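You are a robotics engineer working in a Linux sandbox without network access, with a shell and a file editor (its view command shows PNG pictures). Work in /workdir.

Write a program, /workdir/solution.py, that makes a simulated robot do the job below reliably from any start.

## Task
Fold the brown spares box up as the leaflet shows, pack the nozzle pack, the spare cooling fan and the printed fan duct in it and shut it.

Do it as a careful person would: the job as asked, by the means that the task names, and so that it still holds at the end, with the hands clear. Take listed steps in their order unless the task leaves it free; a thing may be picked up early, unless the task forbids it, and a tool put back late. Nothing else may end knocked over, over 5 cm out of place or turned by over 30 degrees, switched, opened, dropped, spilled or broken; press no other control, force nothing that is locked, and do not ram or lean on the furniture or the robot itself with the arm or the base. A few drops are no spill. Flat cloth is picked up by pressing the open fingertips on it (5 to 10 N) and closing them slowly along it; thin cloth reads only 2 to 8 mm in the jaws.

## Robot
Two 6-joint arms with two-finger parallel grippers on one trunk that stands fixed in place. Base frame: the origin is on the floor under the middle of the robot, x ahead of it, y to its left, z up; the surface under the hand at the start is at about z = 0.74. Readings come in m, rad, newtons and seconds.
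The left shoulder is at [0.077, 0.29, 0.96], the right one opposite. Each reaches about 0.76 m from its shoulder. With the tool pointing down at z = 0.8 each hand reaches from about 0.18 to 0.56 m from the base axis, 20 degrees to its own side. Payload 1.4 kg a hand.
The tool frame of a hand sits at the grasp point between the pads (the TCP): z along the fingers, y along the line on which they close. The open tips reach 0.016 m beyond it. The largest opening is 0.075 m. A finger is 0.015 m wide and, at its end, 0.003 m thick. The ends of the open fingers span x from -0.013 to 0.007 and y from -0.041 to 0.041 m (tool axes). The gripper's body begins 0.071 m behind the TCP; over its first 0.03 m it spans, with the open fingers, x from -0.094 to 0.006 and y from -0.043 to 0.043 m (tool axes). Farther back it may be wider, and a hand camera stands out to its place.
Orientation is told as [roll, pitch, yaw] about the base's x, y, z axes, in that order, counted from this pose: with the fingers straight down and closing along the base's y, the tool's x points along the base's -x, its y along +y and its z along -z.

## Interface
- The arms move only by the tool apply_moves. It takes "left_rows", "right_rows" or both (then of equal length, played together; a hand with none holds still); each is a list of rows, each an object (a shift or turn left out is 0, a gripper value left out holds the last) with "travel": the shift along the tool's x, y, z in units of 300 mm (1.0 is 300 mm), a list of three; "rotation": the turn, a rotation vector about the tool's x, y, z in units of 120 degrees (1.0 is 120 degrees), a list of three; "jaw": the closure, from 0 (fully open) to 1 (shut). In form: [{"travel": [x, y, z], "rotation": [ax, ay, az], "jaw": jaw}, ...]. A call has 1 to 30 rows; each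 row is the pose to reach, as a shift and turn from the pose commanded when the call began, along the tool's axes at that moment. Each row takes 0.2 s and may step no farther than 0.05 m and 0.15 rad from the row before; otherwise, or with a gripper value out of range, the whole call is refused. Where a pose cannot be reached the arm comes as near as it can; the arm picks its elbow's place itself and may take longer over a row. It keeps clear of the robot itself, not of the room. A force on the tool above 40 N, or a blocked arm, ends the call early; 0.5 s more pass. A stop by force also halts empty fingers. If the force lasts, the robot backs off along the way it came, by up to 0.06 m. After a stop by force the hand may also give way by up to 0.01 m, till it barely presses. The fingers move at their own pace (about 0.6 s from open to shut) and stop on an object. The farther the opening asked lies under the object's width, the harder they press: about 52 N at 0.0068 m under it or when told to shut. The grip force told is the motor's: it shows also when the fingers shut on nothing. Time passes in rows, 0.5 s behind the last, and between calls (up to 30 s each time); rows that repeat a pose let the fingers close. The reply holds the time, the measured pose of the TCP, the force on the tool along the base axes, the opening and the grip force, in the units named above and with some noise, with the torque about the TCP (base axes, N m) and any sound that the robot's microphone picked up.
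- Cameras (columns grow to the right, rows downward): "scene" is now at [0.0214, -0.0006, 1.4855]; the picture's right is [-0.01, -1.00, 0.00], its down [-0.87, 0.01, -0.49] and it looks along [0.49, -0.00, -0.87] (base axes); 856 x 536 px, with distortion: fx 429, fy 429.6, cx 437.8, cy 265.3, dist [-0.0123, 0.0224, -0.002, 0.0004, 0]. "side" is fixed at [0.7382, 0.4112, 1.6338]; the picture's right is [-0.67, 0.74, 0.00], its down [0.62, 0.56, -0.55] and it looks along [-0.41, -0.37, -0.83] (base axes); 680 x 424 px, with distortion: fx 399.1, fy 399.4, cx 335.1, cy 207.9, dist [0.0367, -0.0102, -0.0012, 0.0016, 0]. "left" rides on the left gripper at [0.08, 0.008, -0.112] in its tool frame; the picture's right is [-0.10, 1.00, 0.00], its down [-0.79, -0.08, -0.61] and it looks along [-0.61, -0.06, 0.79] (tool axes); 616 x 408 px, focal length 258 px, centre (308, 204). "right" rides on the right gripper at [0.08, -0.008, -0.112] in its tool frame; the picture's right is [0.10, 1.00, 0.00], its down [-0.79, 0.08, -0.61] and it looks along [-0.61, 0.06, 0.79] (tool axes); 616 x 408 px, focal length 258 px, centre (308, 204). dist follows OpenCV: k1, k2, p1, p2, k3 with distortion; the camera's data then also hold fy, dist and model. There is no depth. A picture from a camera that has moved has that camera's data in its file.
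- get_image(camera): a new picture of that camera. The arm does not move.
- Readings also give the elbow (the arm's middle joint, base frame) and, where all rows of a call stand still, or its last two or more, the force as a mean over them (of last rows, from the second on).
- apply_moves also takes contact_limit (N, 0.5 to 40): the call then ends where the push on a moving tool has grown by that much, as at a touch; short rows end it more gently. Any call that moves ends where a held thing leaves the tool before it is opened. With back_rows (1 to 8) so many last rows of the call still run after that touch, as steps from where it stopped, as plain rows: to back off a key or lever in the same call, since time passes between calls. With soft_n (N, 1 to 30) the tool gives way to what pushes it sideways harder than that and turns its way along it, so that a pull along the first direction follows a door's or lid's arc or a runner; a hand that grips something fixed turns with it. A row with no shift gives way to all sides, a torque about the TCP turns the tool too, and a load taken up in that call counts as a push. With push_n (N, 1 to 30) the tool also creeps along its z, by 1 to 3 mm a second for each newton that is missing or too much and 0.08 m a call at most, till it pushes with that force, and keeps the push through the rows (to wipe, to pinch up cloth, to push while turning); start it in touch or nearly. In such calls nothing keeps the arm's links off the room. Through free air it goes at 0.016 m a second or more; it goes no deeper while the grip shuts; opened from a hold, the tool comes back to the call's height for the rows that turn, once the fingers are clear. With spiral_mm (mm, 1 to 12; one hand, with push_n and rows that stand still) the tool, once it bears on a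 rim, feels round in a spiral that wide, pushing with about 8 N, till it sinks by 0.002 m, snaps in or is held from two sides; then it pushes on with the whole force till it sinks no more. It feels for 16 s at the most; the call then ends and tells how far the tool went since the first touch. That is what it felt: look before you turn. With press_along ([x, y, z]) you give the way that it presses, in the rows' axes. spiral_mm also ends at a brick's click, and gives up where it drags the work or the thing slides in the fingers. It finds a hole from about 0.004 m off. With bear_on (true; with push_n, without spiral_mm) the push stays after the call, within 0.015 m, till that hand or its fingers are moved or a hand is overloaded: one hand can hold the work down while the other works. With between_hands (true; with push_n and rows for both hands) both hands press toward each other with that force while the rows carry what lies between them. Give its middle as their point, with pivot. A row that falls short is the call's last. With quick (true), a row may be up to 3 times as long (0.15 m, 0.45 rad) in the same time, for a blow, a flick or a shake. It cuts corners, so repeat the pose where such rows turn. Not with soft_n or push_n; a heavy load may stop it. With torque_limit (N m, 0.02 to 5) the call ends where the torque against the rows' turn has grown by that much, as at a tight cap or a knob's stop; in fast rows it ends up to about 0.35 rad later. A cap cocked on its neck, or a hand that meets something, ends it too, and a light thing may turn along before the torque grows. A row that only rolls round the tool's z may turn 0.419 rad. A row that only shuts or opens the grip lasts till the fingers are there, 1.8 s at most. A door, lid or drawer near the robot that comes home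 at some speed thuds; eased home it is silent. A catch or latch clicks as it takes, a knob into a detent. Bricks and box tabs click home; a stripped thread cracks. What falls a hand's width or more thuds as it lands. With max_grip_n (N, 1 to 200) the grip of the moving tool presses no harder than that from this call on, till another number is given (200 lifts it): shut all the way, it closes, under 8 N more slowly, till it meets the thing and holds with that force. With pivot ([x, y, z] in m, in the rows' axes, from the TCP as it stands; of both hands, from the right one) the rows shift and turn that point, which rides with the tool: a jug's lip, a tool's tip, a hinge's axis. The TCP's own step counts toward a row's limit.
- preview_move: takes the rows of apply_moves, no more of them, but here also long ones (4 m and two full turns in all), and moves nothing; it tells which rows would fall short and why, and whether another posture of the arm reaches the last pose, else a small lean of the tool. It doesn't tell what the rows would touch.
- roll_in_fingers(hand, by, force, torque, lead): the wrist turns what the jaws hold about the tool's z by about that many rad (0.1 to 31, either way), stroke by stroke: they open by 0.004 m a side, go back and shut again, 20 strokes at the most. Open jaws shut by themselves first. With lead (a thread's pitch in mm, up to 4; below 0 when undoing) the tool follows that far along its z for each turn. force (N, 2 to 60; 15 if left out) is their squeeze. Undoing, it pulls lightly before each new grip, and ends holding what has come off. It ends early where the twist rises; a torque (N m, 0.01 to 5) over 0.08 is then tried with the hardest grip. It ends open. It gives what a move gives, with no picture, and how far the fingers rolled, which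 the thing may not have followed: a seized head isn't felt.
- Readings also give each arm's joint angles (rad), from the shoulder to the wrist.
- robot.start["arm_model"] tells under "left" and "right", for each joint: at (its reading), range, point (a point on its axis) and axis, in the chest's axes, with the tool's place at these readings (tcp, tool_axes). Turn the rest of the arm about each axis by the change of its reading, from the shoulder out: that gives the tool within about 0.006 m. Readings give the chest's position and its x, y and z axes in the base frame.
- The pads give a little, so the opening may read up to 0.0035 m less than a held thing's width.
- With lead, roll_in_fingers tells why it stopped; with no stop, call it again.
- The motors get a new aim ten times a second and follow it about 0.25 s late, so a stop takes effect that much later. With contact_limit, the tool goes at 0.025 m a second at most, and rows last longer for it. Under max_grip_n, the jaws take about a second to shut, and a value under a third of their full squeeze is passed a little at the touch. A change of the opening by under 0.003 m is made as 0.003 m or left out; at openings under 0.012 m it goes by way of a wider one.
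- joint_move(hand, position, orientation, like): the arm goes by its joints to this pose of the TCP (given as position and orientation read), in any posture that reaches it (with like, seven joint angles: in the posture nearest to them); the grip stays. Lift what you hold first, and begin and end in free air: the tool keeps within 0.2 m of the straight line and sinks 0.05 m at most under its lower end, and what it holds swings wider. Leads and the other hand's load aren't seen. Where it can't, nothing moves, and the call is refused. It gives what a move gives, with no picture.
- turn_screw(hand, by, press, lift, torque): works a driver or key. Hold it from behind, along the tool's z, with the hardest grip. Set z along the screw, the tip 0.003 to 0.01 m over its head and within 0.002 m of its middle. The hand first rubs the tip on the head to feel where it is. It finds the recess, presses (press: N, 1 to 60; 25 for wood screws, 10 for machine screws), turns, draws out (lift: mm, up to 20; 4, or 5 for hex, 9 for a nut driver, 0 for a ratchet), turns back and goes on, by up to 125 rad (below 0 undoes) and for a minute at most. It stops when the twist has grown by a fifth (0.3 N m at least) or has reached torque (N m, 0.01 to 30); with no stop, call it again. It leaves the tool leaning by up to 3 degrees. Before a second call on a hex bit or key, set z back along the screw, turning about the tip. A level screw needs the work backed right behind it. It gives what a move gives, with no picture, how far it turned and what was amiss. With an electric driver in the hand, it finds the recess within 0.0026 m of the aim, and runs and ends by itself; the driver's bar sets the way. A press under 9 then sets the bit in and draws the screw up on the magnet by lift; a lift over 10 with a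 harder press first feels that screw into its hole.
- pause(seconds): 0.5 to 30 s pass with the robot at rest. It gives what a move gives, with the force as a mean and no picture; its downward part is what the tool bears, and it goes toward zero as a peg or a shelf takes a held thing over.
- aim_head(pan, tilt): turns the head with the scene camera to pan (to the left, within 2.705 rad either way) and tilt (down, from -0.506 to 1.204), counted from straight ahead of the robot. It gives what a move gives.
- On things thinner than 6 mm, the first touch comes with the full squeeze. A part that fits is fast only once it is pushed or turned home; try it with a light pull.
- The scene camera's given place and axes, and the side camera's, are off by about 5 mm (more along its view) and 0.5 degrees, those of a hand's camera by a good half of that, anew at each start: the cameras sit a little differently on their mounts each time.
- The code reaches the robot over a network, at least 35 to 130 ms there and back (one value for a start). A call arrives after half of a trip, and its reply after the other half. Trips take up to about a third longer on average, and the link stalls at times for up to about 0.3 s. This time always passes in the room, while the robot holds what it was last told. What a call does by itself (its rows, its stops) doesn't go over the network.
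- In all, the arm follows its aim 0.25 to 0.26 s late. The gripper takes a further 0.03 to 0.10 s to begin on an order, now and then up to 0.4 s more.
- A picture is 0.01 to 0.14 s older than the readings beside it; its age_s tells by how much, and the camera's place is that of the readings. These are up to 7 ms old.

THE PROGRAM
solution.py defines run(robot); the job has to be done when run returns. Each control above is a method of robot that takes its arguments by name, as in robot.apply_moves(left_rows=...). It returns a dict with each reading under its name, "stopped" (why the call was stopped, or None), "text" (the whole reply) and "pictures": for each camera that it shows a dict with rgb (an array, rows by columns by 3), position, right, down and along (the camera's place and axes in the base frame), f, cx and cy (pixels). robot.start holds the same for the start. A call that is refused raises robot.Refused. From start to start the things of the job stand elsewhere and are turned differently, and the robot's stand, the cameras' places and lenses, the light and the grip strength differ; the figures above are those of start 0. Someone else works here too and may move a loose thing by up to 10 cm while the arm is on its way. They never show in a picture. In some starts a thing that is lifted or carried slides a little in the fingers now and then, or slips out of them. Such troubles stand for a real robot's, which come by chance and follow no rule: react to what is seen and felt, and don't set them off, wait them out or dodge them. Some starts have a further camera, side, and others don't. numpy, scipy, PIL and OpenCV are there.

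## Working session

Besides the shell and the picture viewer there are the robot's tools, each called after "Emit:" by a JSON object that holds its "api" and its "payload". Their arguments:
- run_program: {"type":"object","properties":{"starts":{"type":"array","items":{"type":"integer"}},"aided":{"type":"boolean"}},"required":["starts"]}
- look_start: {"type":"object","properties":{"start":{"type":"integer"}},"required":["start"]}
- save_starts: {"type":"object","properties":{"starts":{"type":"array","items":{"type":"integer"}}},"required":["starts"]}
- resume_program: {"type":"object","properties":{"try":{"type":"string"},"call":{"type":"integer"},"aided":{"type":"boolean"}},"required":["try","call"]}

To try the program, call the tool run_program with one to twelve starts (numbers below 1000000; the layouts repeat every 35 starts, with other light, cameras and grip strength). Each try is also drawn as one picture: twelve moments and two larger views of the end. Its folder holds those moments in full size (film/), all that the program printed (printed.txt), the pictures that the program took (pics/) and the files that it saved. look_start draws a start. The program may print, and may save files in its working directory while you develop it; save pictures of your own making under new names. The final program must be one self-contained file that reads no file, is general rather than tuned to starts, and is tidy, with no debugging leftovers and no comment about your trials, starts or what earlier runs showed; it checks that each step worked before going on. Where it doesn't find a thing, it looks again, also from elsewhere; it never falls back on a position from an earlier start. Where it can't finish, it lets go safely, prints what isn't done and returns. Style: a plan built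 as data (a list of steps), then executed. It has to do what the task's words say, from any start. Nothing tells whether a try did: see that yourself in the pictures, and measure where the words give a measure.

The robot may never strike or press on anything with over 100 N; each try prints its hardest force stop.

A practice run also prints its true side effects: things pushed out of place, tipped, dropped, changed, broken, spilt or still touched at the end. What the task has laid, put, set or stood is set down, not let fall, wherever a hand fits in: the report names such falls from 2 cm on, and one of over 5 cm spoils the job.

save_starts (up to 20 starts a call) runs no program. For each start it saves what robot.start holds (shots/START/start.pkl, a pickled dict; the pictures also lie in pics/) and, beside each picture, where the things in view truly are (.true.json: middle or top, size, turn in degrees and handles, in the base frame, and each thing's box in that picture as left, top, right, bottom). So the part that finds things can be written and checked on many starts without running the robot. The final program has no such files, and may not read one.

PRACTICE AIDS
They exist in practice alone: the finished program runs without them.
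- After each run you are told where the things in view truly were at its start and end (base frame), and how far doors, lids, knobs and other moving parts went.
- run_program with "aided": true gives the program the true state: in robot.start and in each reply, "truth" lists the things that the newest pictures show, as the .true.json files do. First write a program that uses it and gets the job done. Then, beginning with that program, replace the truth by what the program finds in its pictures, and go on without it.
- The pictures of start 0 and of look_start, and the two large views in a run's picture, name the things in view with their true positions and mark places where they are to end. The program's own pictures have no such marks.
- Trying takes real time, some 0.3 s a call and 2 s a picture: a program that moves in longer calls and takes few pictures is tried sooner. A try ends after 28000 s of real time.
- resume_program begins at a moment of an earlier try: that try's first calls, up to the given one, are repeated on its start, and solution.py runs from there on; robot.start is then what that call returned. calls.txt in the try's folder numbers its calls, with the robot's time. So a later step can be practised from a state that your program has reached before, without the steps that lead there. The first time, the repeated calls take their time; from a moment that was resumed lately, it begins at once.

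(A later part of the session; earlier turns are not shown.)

```bash
cd /workdir && ls src exp && wc -l src/*.py exp/*.py && cat src/00_head.py src/10_box.py src/20_arm.py
```

```text
exp:
_dev.py
e0.py
e1.py
e2.py
e3.py
e4.py
e5.py
e6.py
e7.py

src:
00_head.py
10_box.py
20_arm.py
30_vision.py
40_belief.py
45_room.py
50_rig.py
60_fold.py
   76 src/00_head.py
  167 src/10_box.py
  145 src/20_arm.py
  125 src/30_vision.py
  165 src/40_belief.py
  104 src/45_room.py
  227 src/50_rig.py
  288 src/60_fold.py
  112 exp/_dev.py
    8 exp/e0.py
    5 exp/e1.py
    5 exp/e2.py
    9 exp/e3.py
    5 exp/e4.py
   13 exp/e5.py
    7 exp/e6.py
   19 exp/e7.py
 1480 total
"""Fold the spares box as its leaflet shows, pack the three spares in it and shut it."""
from functools import partial
from itertools import product

import cv2
import numpy as np
from scipy.spatial.transform import Rotation

HANDS = ("left", "right")
OTHER = {"left": "right", "right": "left"}
TABLE = 0.74
X, Y, Z = np.eye(3)


class Setback(Exception):
    """A step did not work out; the message says what is amiss."""


class Slipped(Setback):
    """What the fingers held has left them."""


# ---------------------------------------------------------------- geometry

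def sin(degrees):
    return np.sin(np.radians(degrees))


def cos(degrees):
    return np.cos(np.radians(degrees))


def norm(v):
    return np.linalg.norm(v, axis=-1)


def unit(v):
    v = np.asarray(v, float)
    return v / np.maximum(norm(v), 1e-12)[..., None]


def skew(a):
    return np.array([[0, -a[2], a[1]], [a[2], 0, -a[0]], [-a[1], a[0], 0.0]])


def turn(vector):
    """Rotation matrix of a rotation vector (rad)."""
    angle = np.sqrt(np.dot(vector, vector))
    if angle < 1e-9:
        return np.eye(3)
    k = skew(np.asarray(vector) / angle)
    return np.eye(3) + np.sin(angle) * k + (1 - np.cos(angle)) * k @ k


def about(axis, degrees):
    return turn(np.asarray(axis, float) * np.radians(degrees))


def rotvec(R):
    v = np.array([R[2, 1] - R[1, 2], R[0, 2] - R[2, 0], R[1, 0] - R[0, 1]]) / 2
    s, c = np.sqrt(v @ v), (R[0, 0] + R[1, 1] + R[2, 2] - 1) / 2
    if c < -0.99:
        return Rotation.from_matrix(R).as_rotvec()
    return v * (np.arctan2(s, c) / s if s > 1e-9 else 1.0)


def squared_up(columns):
    u, _, v = np.linalg.svd(np.array(columns, float).T)
    return u @ v


def read_pose(reply, hand):
    turned = Rotation.from_euler("xyz", reply[hand + "_orientation"]).as_matrix()
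    return np.array(reply[hand + "_position"], float), turned @ np.diag([-1.0, 1.0, -1.0])


# ---------------------------------------------------------------- the box's cutting pattern
# Box frame: origin in the middle of the bottom, x along its length, y toward the lid, z up.

CARD = 0.0028


def mirrored(points):
    return [(-x, y) for x, y in reversed(points)]


def whole(half):
    return half + mirrored(half)


SIDE = [(86.5, -65.7), (135.7, -65.7), (135.7, 65.7), (86.5, 65.7)]
FRONT_EAR = [(90, -125), (124.2, -125), (134, -105.7), (134, -65.7), (90, -65.7)]
BACK_EAR = [(90, 65.7), (134, 65.7), (134, 103.3), (123.7, 122), (90, 122)]
WING = [(82, 124.5), (91, 127), (100.4, 134.6), (110.8, 147.6), (122.5, 168), (122.5, 224), (82, 239)]

# name: panel it hangs on, middle of its crease, direction away from the crease, outline (mm, lying flat)
PANELS = {
    "base": (None, (0, 0), (0, 0), whole([(86.5, -69.1), (86.5, 69.2)])),
    "sideL": ("base", (-86.5, 0), (-1, 0), mirrored(SIDE)),
    "sideR": ("base", (86.5, 0), (1, 0), SIDE),
    "fearL": ("sideL", (-112, -65.7), (0, -1), mirrored(FRONT_EAR)),
    "fearR": ("sideR", (112, -65.7), (0, -1), FRONT_EAR),
    "bearL": ("sideL", (-112, 65.7), (0, 1), mirrored(BACK_EAR)),
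    "bearR": ("sideR", (112, 65.7), (0, 1), BACK_EAR),
    "front": ("base", (0, -69.1), (0, -1), whole([(86.5, -118), (86.5, -69.1)])),
    "top": ("front", (0, -118), (0, -1), whole([(84, -124.7), (84, -118)])),
    "inner": ("top", (0, -124.7), (0, -1), whole([(81, -171.5), (84, -124.7)])),
    "back": ("base", (0, 69.2), (0, 1), whole([(86.5, 69.2), (86.5, 118.1)])),
    "lid": ("back", (0, 118.1), (0, 1), whole([(82.4, 118.1), (82.4, 246.2)])),
    "wingL": ("lid", (-82, 182), (-1, 0), mirrored(WING)),
    "wingR": ("lid", (82, 182), (1, 0), WING),
    "flap": ("lid", (0, 246.2), (0, 1), whole([(77, 246.2), (65.5, 286)])),
}
NAMES = list(PANELS)
INDEX = {name: i for i, name in enumerate(NAMES)}
PARENT = [INDEX.get(p[0], -1) for p in PANELS.values()]
PIVOT = np.array([(*p[1], 0) for p in PANELS.values()]) / 1000
AWAY = np.array([(*p[2], 0) for p in PANELS.values()], float)
AXIS = np.cross(AWAY, Z)
OUTLINE = [np.array(p[3]) / 1000 for p in PANELS.values()]


def carried():
    """carried()[i, j]: folding crease i moves panel j."""
    table = np.eye(len(NAMES), dtype=bool)
    for j in range(1, len(NAMES)):
        table[:, j] |= table[:, PARENT[j]]
    return table


def moved_by(name):
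    return [other for other, moved in zip(NAMES, CARRIES[INDEX[name]]) if moved]


def half_planes(outline):
    along = np.roll(outline, -1, 0) - outline
    normals = unit(np.stack([along[:, 1], -along[:, 0]], 1))
    return normals, (normals * outline).sum(1)


CARRIES = carried()
BOUNDS = [half_planes(o) for o in OUTLINE]


def edge_samples(step=0.004):
    """Points along all panel edges: panel number, place, outward normal."""
    rows = []
    for i, outline in enumerate(OUTLINE):
        for a, b, normal in zip(outline, np.roll(outline, -1, 0), BOUNDS[i][0]):
            count = max(1, int(norm(b - a) / step))
            for share in (np.arange(count) + 0.5) / count:
                p = a + (b - a) * share
                on_tab = NAMES[i] == "inner" and p[1] < -0.171 and 0.032 < abs(p[0]) < 0.065
                rows.append((i, *(p + normal * 0.0025 * on_tab), 0, *normal, 0))
    rows = np.array(rows)
    return rows[:, 0].astype(int), rows[:, 1:4], rows[:, 4:7]


EDGE_PANEL, EDGE_POINT, EDGE_NORMAL = edge_samples()


class Box:
    """The box at one pose with one set of crease angles (rad)."""

    def __init__(self, p, R, angles):
        self.p, self.R, self.angles = np.array(p, float), R, np.array(angles, float)
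        turns, shifts = [R], [self.p]
        for i in range(1, len(NAMES)):
            fold = turn(AXIS[i] * angles[i])
            turns.append(turns[PARENT[i]] @ fold)
            shifts.append(turns[PARENT[i]] @ (PIVOT[i] - fold @ PIVOT[i]) + shifts[PARENT[i]])
        self.turns, self.shifts = np.array(turns), np.array(shifts)

    def __getitem__(self, name):
        return np.degrees(self.angles[INDEX[name]])

    @property
    def yaw(self):
        return np.degrees(np.arctan2(self.R[1, 0], self.R[0, 0]))

    def folded(self, **degrees):
        angles = self.angles.copy()
        for name, angle in degrees.items():
            angles[INDEX[name]] = np.radians(angle)
        return Box(self.p, self.R, angles)

    def at(self, *mm, on="base"):
        """Where a point of the flat pattern (mm) now is."""
        return self.turns[INDEX[on]] @ np.array(mm) / 1000 + self.shifts[INDEX[on]]

    def corners(self, name):
        return OUTLINE[INDEX[name]] @ self.turns[INDEX[name], :, :2].T + self.shifts[INDEX[name]]

    def flat(self):
        """Names of the panels that lie on the table."""
        return [name for i, name in enumerate(NAMES) if (abs(self.angles[CARRIES[:, i]]) < 0.1).all()]

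    def cast(self, eye, points, skip=None):
        """First panel on the rays from eye through points, and how far along (1 is at the point)."""
        nearest, panel = np.full(len(points), np.inf), np.full(len(points), -1)
        for i, (normals, limits) in enumerate(BOUNDS):
            origin, rays = (eye - self.shifts[i]) @ self.turns[i], (points - eye) @ self.turns[i]
            share = (np.sign(origin[2]) * CARD / 2 - origin[2]) / np.where(abs(rays[:, 2]) < 1e-9, 1e-9, rays[:, 2])
            hit = (share > 0) & (share < nearest)
            hit &= ((origin[:2] + share[:, None] * rays[:, :2]) @ normals.T < limits).all(1)
            if skip is not None:
                hit &= skip != i
            nearest[hit], panel[hit] = share[hit], i
        return panel, nearest

    def distance(self, points, skip=()):
        """Distance of each point from the card."""
        least = np.full(points.shape[:-1], np.inf)
        for i, (normals, limits) in enumerate(BOUNDS):
            if NAMES[i] not in skip:
                local = (points - self.shifts[i]) @ self.turns[i]
                beside = norm(np.maximum(local[..., :2] @ normals.T - limits, 0))
                least = np.minimum(least, np.hypot(beside, np.maximum(abs(local[..., 2]) - CARD / 2, 0)))
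        return least


class Crease:
    """A place on a crease, with angles counted from the plane of the panel that it hangs on."""

    def __init__(self, box, name, along=0.0):
        i = INDEX[name]
        parent = box.turns[PARENT[i]]
        self.axis, self.out, self.up = parent @ AXIS[i], parent @ AWAY[i], parent[:, 2]
        self.origin = box.turns[i] @ (PIVOT[i] + abs(AXIS[i]) * along / 1000) + box.shifts[i]

    def way(self, angle):
        return self.out * cos(angle) + self.up * sin(angle)

    def at(self, radius, angle=0.0, above=0.0):
        """A point (mm) of the panel when it stands at this angle."""
        return self.origin + (self.way(angle) * radius + self.way(angle + 90) * above) / 1000

    def astride(self, angle, inner, pitch=0.0):
        """Tool axes with the hand out along the panel and the finger `inner` on its inner face."""
        z, y = -self.way(angle), inner * self.way(angle + 90)
        return np.column_stack([np.cross(y, z), y, z]) @ about(Y, pitch)


# ---------------------------------------------------------------- arms

JOINTS = [0, 1, 3, 4, 5, 6]                       # of the seven told, the third is fixed
SERVO = np.array([80, 80, 80, 10, 10, 10.0])      # N m per rad
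REACH = 0.016                                     # fingertips beyond the TCP
OPEN = 0.075

# What is estimated of an arm, with its spread at the outset.
ERRORS = {
    "zero": np.radians([1.5, 1.5, 1.5, 2, 2, 2]),                 # joint zeros
    "foot": np.array([0.007, 0.007, 0.005, 0.01, 0.01, 0.01]),    # place of the arm's foot
    "mount": np.array([0.003, 0.003, 0.003, 0.006, 0.006, 0.006]),  # hand camera
    "flex": np.array([1e-6, 0.0007, 0.0015, 0.004, 0.006, 1e-6]),   # rad per N m between motor and link
    "play": np.array([0.002, 0.0015, 0.0015, 0.003, 0.004, 0.004]),  # the rest, valid near one posture
}
USUAL_FLEX = np.array([0.001, 0.001, 0.0012, 0.012, 0.012, 0.012])
FRICTION = np.array([0.0032, 0.0062, 0.0055, 0.004, 0.0038, 0.0038])    # rad by which a joint trails
BACKLASH = np.array([0.003, 0, 0, 0, 0.001, 0.0005])


class Arm:
    """Kinematics of one arm, as read and as it truly is."""

    def __init__(self, hand, start):
        model, chest = start["arm_model"][hand], np.array(start["chest position"], float)
        self.hand = hand
        self.rest = np.array(model["at"])[JOINTS]
        self.limits = np.array(model["range"])[JOINTS].T
        self.points = np.array(model["point"])[JOINTS] + chest
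        self.axes = unit(np.array(model["axis"])[JOINTS])
        self.tcp, self.tool = np.array(model["tcp"]) + chest, squared_up(model["tool_axes"])
        self.skews = np.array([skew(a) for a in self.axes])
        self.errors = {name: np.zeros(6) for name in ERRORS}
        p, R = read_pose(start, hand)
        camera = Camera(start["pictures"][hand])
        self.eye, self.eye_axes = R.T @ (camera.p - p), R.T @ camera.R
        self.read(start)
        self.aim_here()
        self.adrift = False          # a stop leaves the commanded pose known only roughly

    def read(self, reply):
        self.q = np.array(reply[self.hand + "_joint angles"])[JOINTS]
        self.told = read_pose(reply, self.hand)
        self.gap = reply[self.hand + "_finger_gap"]
        self.grip = reply[self.hand + "_grip_force"]
        self.force = np.array(reply[self.hand + "_contact_force"])

    def aim_here(self):
        self.wanted, self.lead = self.q.copy(), np.zeros(6)
        self.aim, self.aim_pose = self.q.copy(), self.told

    def rows(self, path):
        """Rows that take the joints along the path, each aimed ahead by what its friction holds back."""
        (origin, axes), rows = self.aim_pose, []
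        for q, gap in path:
            self.lead = np.clip(self.lead + 2.5 * (q - self.wanted), -FRICTION, FRICTION)
            self.wanted, self.aim = q, np.clip(q + self.lead, self.limits[0] + 0.005, self.limits[1] - 0.005)
            p, R = self.aim_pose = self.chain(self.aim)[:2]
            rows.append({"travel": (axes.T @ (p - origin) / 0.3).tolist(),
                         "rotation": (rotvec(axes.T @ R) / np.radians(120)).tolist(),
                         "jaw": float(np.clip(1 - gap / OPEN, 0, 1))})
        return rows

    def facing(self, bearing):
        """An easy posture with the arm turned this way (rad)."""
        here = np.arctan2(*np.cross(self.axes[1], Z)[1::-1])
        first = self.rest[0] + (bearing - here) * np.sign(self.axes[0, 2])
        return np.array([first, 0.4, 1.4, 1.3, 1.57, 0.0])

    def chain(self, q):
        """TCP, tool axes, joint points and joint axes by the model alone."""
        d = (q - self.rest)[:, None, None]
        steps = np.eye(3) + np.sin(d) * self.skews + (1 - np.cos(d)) * self.skews @ self.skews
        R, t, points, axes = np.eye(3), np.zeros(3), np.empty((6, 3)), np.empty((6, 3))
        for i in range(6):
            points[i], axes[i] = R @ self.points[i] + t, R @ self.axes[i]
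            R = R @ steps[i]
            t = points[i] - R @ self.points[i]
        return R @ self.tcp + t, R @ self.tool, points, axes

    @staticmethod
    def jacobian(point, points, axes):
        r = point - points
        sweep = axes[:, [1, 2, 0]] * r[:, [2, 0, 1]] - axes[:, [2, 0, 1]] * r[:, [1, 2, 0]]
        return np.vstack([sweep.T, axes.T])

    def weight(self, q):
        """Torque of the arm's own weight on each joint."""
        _, R, at, axes = self.chain(q)
        places = np.array([at[0], (at[1] + at[2]) / 2, (at[2] + at[3]) / 2, (at[3] + at[4]) / 2, at[5],
                           at[5] + 0.04 * R[:, 2]])
        weights = 9.81 * np.array([0, 1.47, 0.98, 0.47, 0.4, 0.6])
        borne = np.cumsum(weights[::-1])[::-1, None]
        lever = np.cumsum((places * weights[:, None])[::-1], 0)[::-1] - borne * at
        return axes[:, 1] * lever[:, 0] - axes[:, 0] * lever[:, 1]

    def load(self, q, aim):
        return self.weight(q) - SERVO * (aim - q)

    def slip(self, q, aim):
        """How far the links stand from their motors."""
        e = self.errors
        slack = BACKLASH * np.tanh((aim - q) / 0.002)
        return e["zero"] + e["play"] + (USUAL_FLEX + e["flex"]) * self.load(q, aim) - slack

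    def true_chain(self, q, aim=None):
        p, R, points, axes = self.chain(q + self.slip(q, q if aim is None else aim))
        foot, tilt = self.points[0], turn(self.errors["foot"][3:])
        shift = foot + self.errors["foot"][:3]
        return tilt @ (p - foot) + shift, tilt @ R, (points - foot) @ tilt.T + shift, axes @ tilt.T

    def pose(self):
        return self.true_chain(self.q, self.aim)[:2]

    def solve(self, p, R, q, margin=0.03):
        """Readings at which the tool truly has this pose, and what is left to go (m)."""
        foot, tilt = self.points[0], turn(self.errors["foot"][3:])
        p, R = tilt.T @ (p - foot - self.errors["foot"][:3]) + foot, tilt.T @ R
        for _ in range(2):
            slip, last = self.slip(q, q), np.inf
            for _ in range(30):
                here, axes_here, points, axes = self.chain(q + slip)
                error = np.r_[p - here, 0.2 * rotvec(R @ axes_here.T)]
                left = norm(error)
                if left < 5e-5 or abs(last - left) < 1e-5:
                    break
                J = self.jacobian(here, points, axes) * np.array([1, 1, 1, 0.2, 0.2, 0.2])[:, None]
                step = np.linalg.solve(J.T @ J + 5e-5 * np.eye(6), J.T @ error)
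                step *= min(1, 0.4 / abs(step).max())
                q, last = np.clip(q + step, self.limits[0] + margin, self.limits[1] - margin), left
            if left > 0.01:
                break
        return q, left

    def straining(self, q, point, force, torque):
        """How far beyond q to aim so that the tool exerts this force at point, and this torque."""
        _, _, points, axes = self.true_chain(q)
        return self.jacobian(point, points, axes).T @ np.r_[force, torque] * (1 / SERVO + USUAL_FLEX)

    def stiffness(self, point):
        """Force per shift at a point of the tool."""
        J = self.jacobian(point, *self.true_chain(self.q)[2:])[:3]
        return np.linalg.inv(J * (1 / SERVO + USUAL_FLEX) @ J.T)
```

```bash
cd /workdir && cat src/45_room.py src/50_rig.py
```

```text
# ---------------------------------------------------------------- keeping clear

def hand_balls():
    """Balls that fill the hand: centre with the jaws shut, side that it opens to, radius."""
    rows = []
    for depth in (0.0015, 0.007, 0.013, 0.020, 0.027, 0.035, 0.044, 0.054, 0.064, 0.074):
        r = np.interp(depth, (0, 0.026, 0.046, 0.066), (0.003, 0.007, 0.015, 0.024)) / 2
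        for x in np.linspace(0.007 - r, r - 0.005 - 0.93 * depth, 2 + int(depth / 0.016)):
            rows += [(x, side * r, REACH - depth, side, r) for side in (-1, 1)]
    rows += [(x, y, -0.087, 0, 0.017) for x in (-0.079, -0.056, -0.032, -0.009) for y in (-0.03, 0, 0.03)]
    rows += [(-0.044, 0, -0.115, 0, 0.033), (-0.044, 0, -0.15, 0, 0.033)]
    rows += [(0.08, 0, -0.112, 0, 0.022), (0.045, 0, -0.122, 0, 0.012), (0.015, 0, -0.122, 0, 0.012)]
    rows = np.array(rows)
    return rows[:, :3], rows[:, 3], rows[:, 4]


HAND_BALLS, HAND_SIDES, HAND_RADII = hand_balls()
RADII = np.r_[HAND_RADII, 0.036, 0.036, np.full(9, 0.045)]
FINGER_BALLS = np.r_[HAND_SIDES != 0, np.zeros(11, bool)]


def balls(arm, q, gap):
    """Centres of the balls that fill hand and arm."""
    p, R, at, axes = arm.true_chain(q)
    hand = (HAND_BALLS + np.outer(HAND_SIDES, Y) * gap / 2) @ R.T + p
    return np.vstack([hand, at[4], at[4] + 0.025 * axes[4], np.linspace(at[3], at[2], 6),
                      np.linspace(at[2], at[1], 5)[1:4]])


def block_distance(points, middle, axes, half):
    beyond = abs((points - middle) @ axes) - half
    return norm(np.maximum(beyond, 0)) + np.minimum(beyond.max(-1), 0)


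PLATFORM = np.array([-0.06, 0, 0.86]), np.eye(3), np.array([0.2, 0.42, 0.03])
LEAFLET_SIZE, LEAFLET_LEAN = np.array([0.006, 0.42, 0.297]), 30


def leaflet_block(x, y, yaw):
    """The leaflet, from the middle of its foot."""
    axes = about(Z, yaw) @ about(Y, LEAFLET_LEAN)
    return np.array([x, y, TABLE]) + axes[:, 2] * LEAFLET_SIZE[2] / 2, axes, LEAFLET_SIZE / 2


class Room:
    """What the arms have to keep clear of."""

    def __init__(self, arms):
        self.arms, self.blocks = arms, {"platform": PLATFORM}
        self.dice = np.random.default_rng(0)

    def clearance(self, hand, q, gap, box=None, other=None):
        """Least room round the arm; without a box, the fingers may touch the table."""
        points = balls(self.arms[hand], q, gap)
        room = points[:, 2] - TABLE + (FINGER_BALLS if box is None else 0)
        for block in self.blocks.values():
            room = np.minimum(room, block_distance(points, *block))
        if box is not None:
            room = np.minimum(room, box.distance(points))
        if other is not None:
            room = np.minimum(room, (norm(points[:, None] - other) - RADII).min(1) - 0.015)
        return (room - RADII).min()

    def route(self, hand, first, last, gap, box, other, margin=0.025):
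        """Postures that lead from first to last through free air."""
        arm = self.arms[hand]
        ends = [self.clearance(hand, q, gap, box, other) - 0.002 for q in (first, last)]

        def free(a, b):
            for share in self.dice.permutation(np.linspace(0, 1, int(abs(b - a).max() / 0.03) + 2)):
                q = a + (b - a) * share
                wanted = min(margin, *(room + 0.03 * abs(q - end).max() for room, end in zip(ends, (first, last))))
                if self.clearance(hand, q, gap, box, other) < wanted:
                    return False
            return True

        def raised(q, lift):
            p, R = arm.true_chain(q)[:2]
            return arm.solve(p + lift, R, q)[0]

        if free(first, last):
            return [last]
        for attempt in range(60):
            lifts = Z * (0.04 + 0.02 * min(attempt, 6)) + self.dice.normal(size=(2, 3)) * 0.05 * (attempt > 4)
            a, b = raised(first, lifts[0]), raised(last, lifts[1])
            middle = raised((a + b) / 2, Z * 0.05 + self.dice.normal(size=3) * 0.06) if attempt > 15 else (a + b) / 2
            if free(first, a) and free(b, last) and free(a, middle) and free(middle, b):
                return [a, middle, b, last]
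        raise Setback(f"the {hand} arm finds no free way")

    def hides(self, eye, points):
        """Which points an arm hides from the eye."""
        hidden = np.zeros(len(points), bool)
        length = norm(points - eye)
        rays = (points - eye) / length[:, None]
        for arm in self.arms.values():
            centres = balls(arm, arm.q, arm.gap) - eye
            ahead = rays @ centres.T
            inside = norm(centres) ** 2 - ahead ** 2 < (1.2 * RADII + 0.004) ** 2
            hidden |= (inside & (ahead > RADII) & (ahead < length[:, None]) & (norm(centres) > 1.6 * RADII)
                       & (norm(centres) > 0.045)).any(1)
        return hidden


# ---------------------------------------------------------------- moving

class Pose:
    """A pose of the tool, told by the tip of one finger (-1, 1) or the middle between the tips (0)."""

    def __init__(self, tip, R, gap=OPEN, finger=0, force=(0, 0, 0), torque=(0, 0, 0)):
        self.tip, self.R, self.gap, self.finger = np.array(tip, float), R, gap, finger
        self.force, self.torque = np.array(force, float), np.array(torque, float)

    @property
    def point(self):
        return np.array([0.001, self.finger * max(self.gap, 0) / 2, REACH])

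    @property
    def p(self):
        return self.tip - self.R @ self.point

    def changed(self, shift=(0, 0, 0), **changes):
        return Pose(**{**vars(self), "tip": self.tip + shift, **changes})

    def by(self, finger):
        """The same pose, told by another finger."""
        return self.changed(self.R[:, 1] * (finger - self.finger) * self.gap / 2, finger=finger)

    def toward(self, other, share):
        start = vars(self.by(other.finger))
        blend = {key: start[key] + (value - start[key]) * share for key, value in vars(other).items() if key != "R"}
        return Pose(R=self.R @ turn(rotvec(self.R.T @ other.R) * share), **blend)


def tool_axes(fingers, camera=None, closing=None):
    """Tool axes from the fingers' direction and roughly where the camera sits or the jaws close."""
    z = unit(fingers)
    y = unit(np.cross(z, camera)) if closing is None else unit(closing - z * (z @ closing))
    return np.column_stack([np.cross(y, z), y, z])


DOWN = tool_axes(-Z, camera=-X)


class Rig:
    """The robot, moved by joint paths and by true poses."""

    def __init__(self, robot):
        self.robot = robot
        self.arms = {hand: Arm(hand, robot.start) for hand in HANDS}
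        self.belief, self.room = Belief(self.arms), Room(self.arms)
        self.goal = {hand: self.here(hand) for hand in HANDS}

    @property
    def box(self):
        return self.belief.box

    def here(self, hand):
        arm = self.arms[hand]
        p, R = arm.pose()
        return Pose(p + R @ (0.001, 0, REACH), R, arm.gap)

    def take(self, reply):
        for arm in self.arms.values():
            arm.read(reply)
        return reply

    def play(self, paths, **options):
        """Run through joint paths {hand: [(readings, gap), ...]}, a row for each entry."""
        while any(paths.values()):
            paths = {hand: self.paced(hand, path) for hand, path in paths.items()}
            count = max(len(path) for path in paths.values())
            paths = {hand: path + path[-1:] * (count - len(path)) for hand, path in paths.items()}
            rows = {hand + "_rows": self.arms[hand].rows(path[:30]) for hand, path in paths.items()}
            reply = self.take(self.robot.apply_moves(**rows, **options))
            why = reply["stopped"] or ("out of reach" if "short by" in reply["text"] else None)
            if why:
                for hand in paths:
                    self.arms[hand].aim_here()
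                    self.arms[hand].adrift = True
                    self.goal[hand] = self.here(hand)
                raise (Slipped if "left the tool" in why else Setback)("a move ended early: " + why)
            paths = {hand: path[30:] for hand, path in paths.items()}

    def paced(self, hand, path):
        """The path with rows put in wherever a step would be too long."""
        arm, out = self.arms[hand], []
        last, last_pose = arm.wanted, arm.chain(arm.wanted)
        for q, gap in path:
            p, R = arm.chain(q)[:2]
            count = int(max(norm(p - last_pose[0]) / 0.036, norm(rotvec(last_pose[1].T @ R)) / 0.11,
                            abs(q - last).max() / 0.14)) + 1
            out += [(last + (q - last) * k / count, gap) for k in range(1, count + 1)]
            last, last_pose = q, (p, R)
        return out

    def joint_path(self, hand, poses):
        arm, path = self.arms[hand], []
        q = arm.q
        for pose in poses:
            q, short = arm.solve(pose.p, pose.R, q)
            if short > 0.004:
                raise Setback(f"the {hand} arm does not reach")
            aim = q + arm.straining(q, pose.tip, pose.force, pose.torque)
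            path.append((np.clip(aim, arm.limits[0] + 0.01, arm.limits[1] - 0.01), pose.gap))
        return path

    def follow(self, step=0.008, squeeze=200, bite=0.0, **routes):
        """Take each hand through its poses in straight lines, by about step (m) a row.

        The jaws aim bite (m) under the poses' gap, and press with squeeze (N) at most.
        """
        routes = {hand: [self.goal[hand]] + (r if isinstance(r, list) else [r]) for hand, r in routes.items()}
        legs = max(len(r) for r in routes.values())
        routes = {hand: r + r[-1:] * (legs - len(r)) for hand, r in routes.items()}
        dense = {hand: [] for hand in routes}
        for k in range(legs - 1):
            count = int(max(max(norm(a.p - b.p), 0.06 * norm(rotvec(a.R.T @ b.R)), abs(a.gap - b.gap) / 2,
                                norm(a.force - b.force) * step / 4) / step
                            for a, b in (r[k:k + 2] for r in routes.values()))) + 1
            for hand, r in routes.items():
                dense[hand] += [r[k].toward(r[k + 1], (j + 1) / count) for j in range(count)]
        paths = {hand: self.joint_path(hand, poses) for hand, poses in dense.items()}
        self.goal.update({hand: r[-1] for hand, r in routes.items()})
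        self.play({hand: [(q, gap - bite) for q, gap in path] for hand, path in paths.items()}, max_grip_n=squeeze)

    def insist(self, hand, pose, most, step=0.005, **grip):
        """Go to the pose against a resistance of up to `most` N; returns how far it is missed."""
        force = self.goal[hand].force
        for _ in range(4):
            self.follow(step, **grip, **{hand: pose.changed(force=force)})
            miss = pose.tip - self.here(hand).by(pose.finger).tip
            if norm(miss) < 0.002 or norm(force) > 0.99 * most:
                break
            force = force + 0.8 * self.arms[hand].stiffness(pose.tip) @ miss
            force *= min(1, most / norm(force))
        return miss

    def wait(self, seconds):
        self.take(self.robot.pause(seconds=seconds))

    def swing(self, hand, postures, gap):
        """Go by the joints through these postures."""
        path, last = [], self.arms[hand].wanted
        for q in postures:
            count = int(abs(q - last).max() / 0.1) + 1
            path += [(last + (q - last) * k / count, gap) for k in range(1, count + 1)]
            last = q
        self.play({hand: path})
        self.goal[hand] = self.here(hand)

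    def other_balls(self, hand):
        other = self.arms[OTHER[hand]]
        return balls(other, other.q, other.gap)

    def posture(self, hand, pose):
        """Readings that reach the pose, or None."""
        arm = self.arms[hand]
        bearing = np.arctan2(*(pose.p - arm.points[0])[1::-1])
        for seed in (arm.q, arm.facing(bearing)):
            q, short = arm.solve(pose.p, pose.R, seed)
            if short < 0.001:
                return q
        return None

    def rehearse(self, hand, poses, touching=NAMES):
        """Postures for as many of the poses as the arm can go through, and its least margin up to each.

        The hand may touch the panels named in touching, and those that lie flat.
        """
        arm, q = self.arms[hand], self.posture(hand, poses[0])
        postures, margins, touching = [], [1.0], [*touching, *self.box.flat()]
        for pose in poses if q is not None else ():
            before = q
            q, short = arm.solve(pose.p, pose.R, q)
            margin = min((q - arm.limits[0]).min(), (arm.limits[1] - q).min(), (q[2] - 0.15) / 2,
                         30 * self.room.clearance(hand, q, pose.gap),
                         0.06 + 20 * (self.box.distance(balls(arm, q, pose.gap), touching) - RADII).min())
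            if short > 0.001 or abs(q - before).max() > 1.2 or margin < 0.06:
                break
            postures.append(q)
            margins.append(min(margin, margins[-1]))
        return postures, margins[1:]

    def ease(self, hand, poses, touching=NAMES):
        """The least margin with which an arm goes through all these poses, 0 if it cannot."""
        postures, margins = self.rehearse(hand, poses, touching)
        return margins[-1] if len(postures) == len(poses) else 0.0

    def go(self, hand, pose):
        """Bring the hand to the pose through free air."""
        q = self.posture(hand, pose)
        if q is None:
            raise Setback(f"the {hand} arm does not reach")
        self.go_to_posture(hand, q, pose.gap)
        self.goal[hand] = pose

    def go_to_posture(self, hand, q, gap):
        arm = self.arms[hand]
        way = self.room.route(hand, arm.wanted, q, max(gap, arm.gap), self.box, self.other_balls(hand))
        self.swing(hand, way, gap)
        if arm.adrift:
            p, R = arm.aim_pose
            angles = Rotation.from_matrix(R @ np.diag([-1.0, 1.0, -1.0])).as_euler("xyz")
            self.take(self.robot.joint_move(hand=hand, position=p.tolist(), orientation=angles.tolist(),
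                                            like=np.insert(arm.aim, 2, 0).tolist()))
            arm.adrift = False

    def look(self, name, guesses=(lambda: None,)):
        return self.belief.see_best(self.picture(name), name, guesses, self.room.hides)

    def gauge(self, hand, name, low, high):
        """Look how far a crease stands, which is somewhere from low to high."""
        angles = np.linspace(high, low, int((high - low) / 18) + 2)
        self.look(hand, [partial(self.belief.expect, 8, **{name: angle}) for angle in angles])
        return self.box[name]

    def picture(self, name):
        camera = Camera(self.robot.get_image(camera=name)["pictures"][name])
        if name in HANDS:
            arm = self.arms[name]
            R = camera.R @ arm.eye_axes.T
            p, _, points, axes = arm.chain(arm.q)
            crept = np.r_[camera.p - R @ arm.eye - arm.told[0], rotvec(R @ arm.told[1].T)]
            arm.q = arm.q + np.linalg.lstsq(arm.jacobian(p, points, axes), crept, rcond=0.02)[0]
            arm.told = camera.p - R @ arm.eye, R
            self.belief.fade_play(name)
        self.belief.set_camera(camera, name)
        return camera
```

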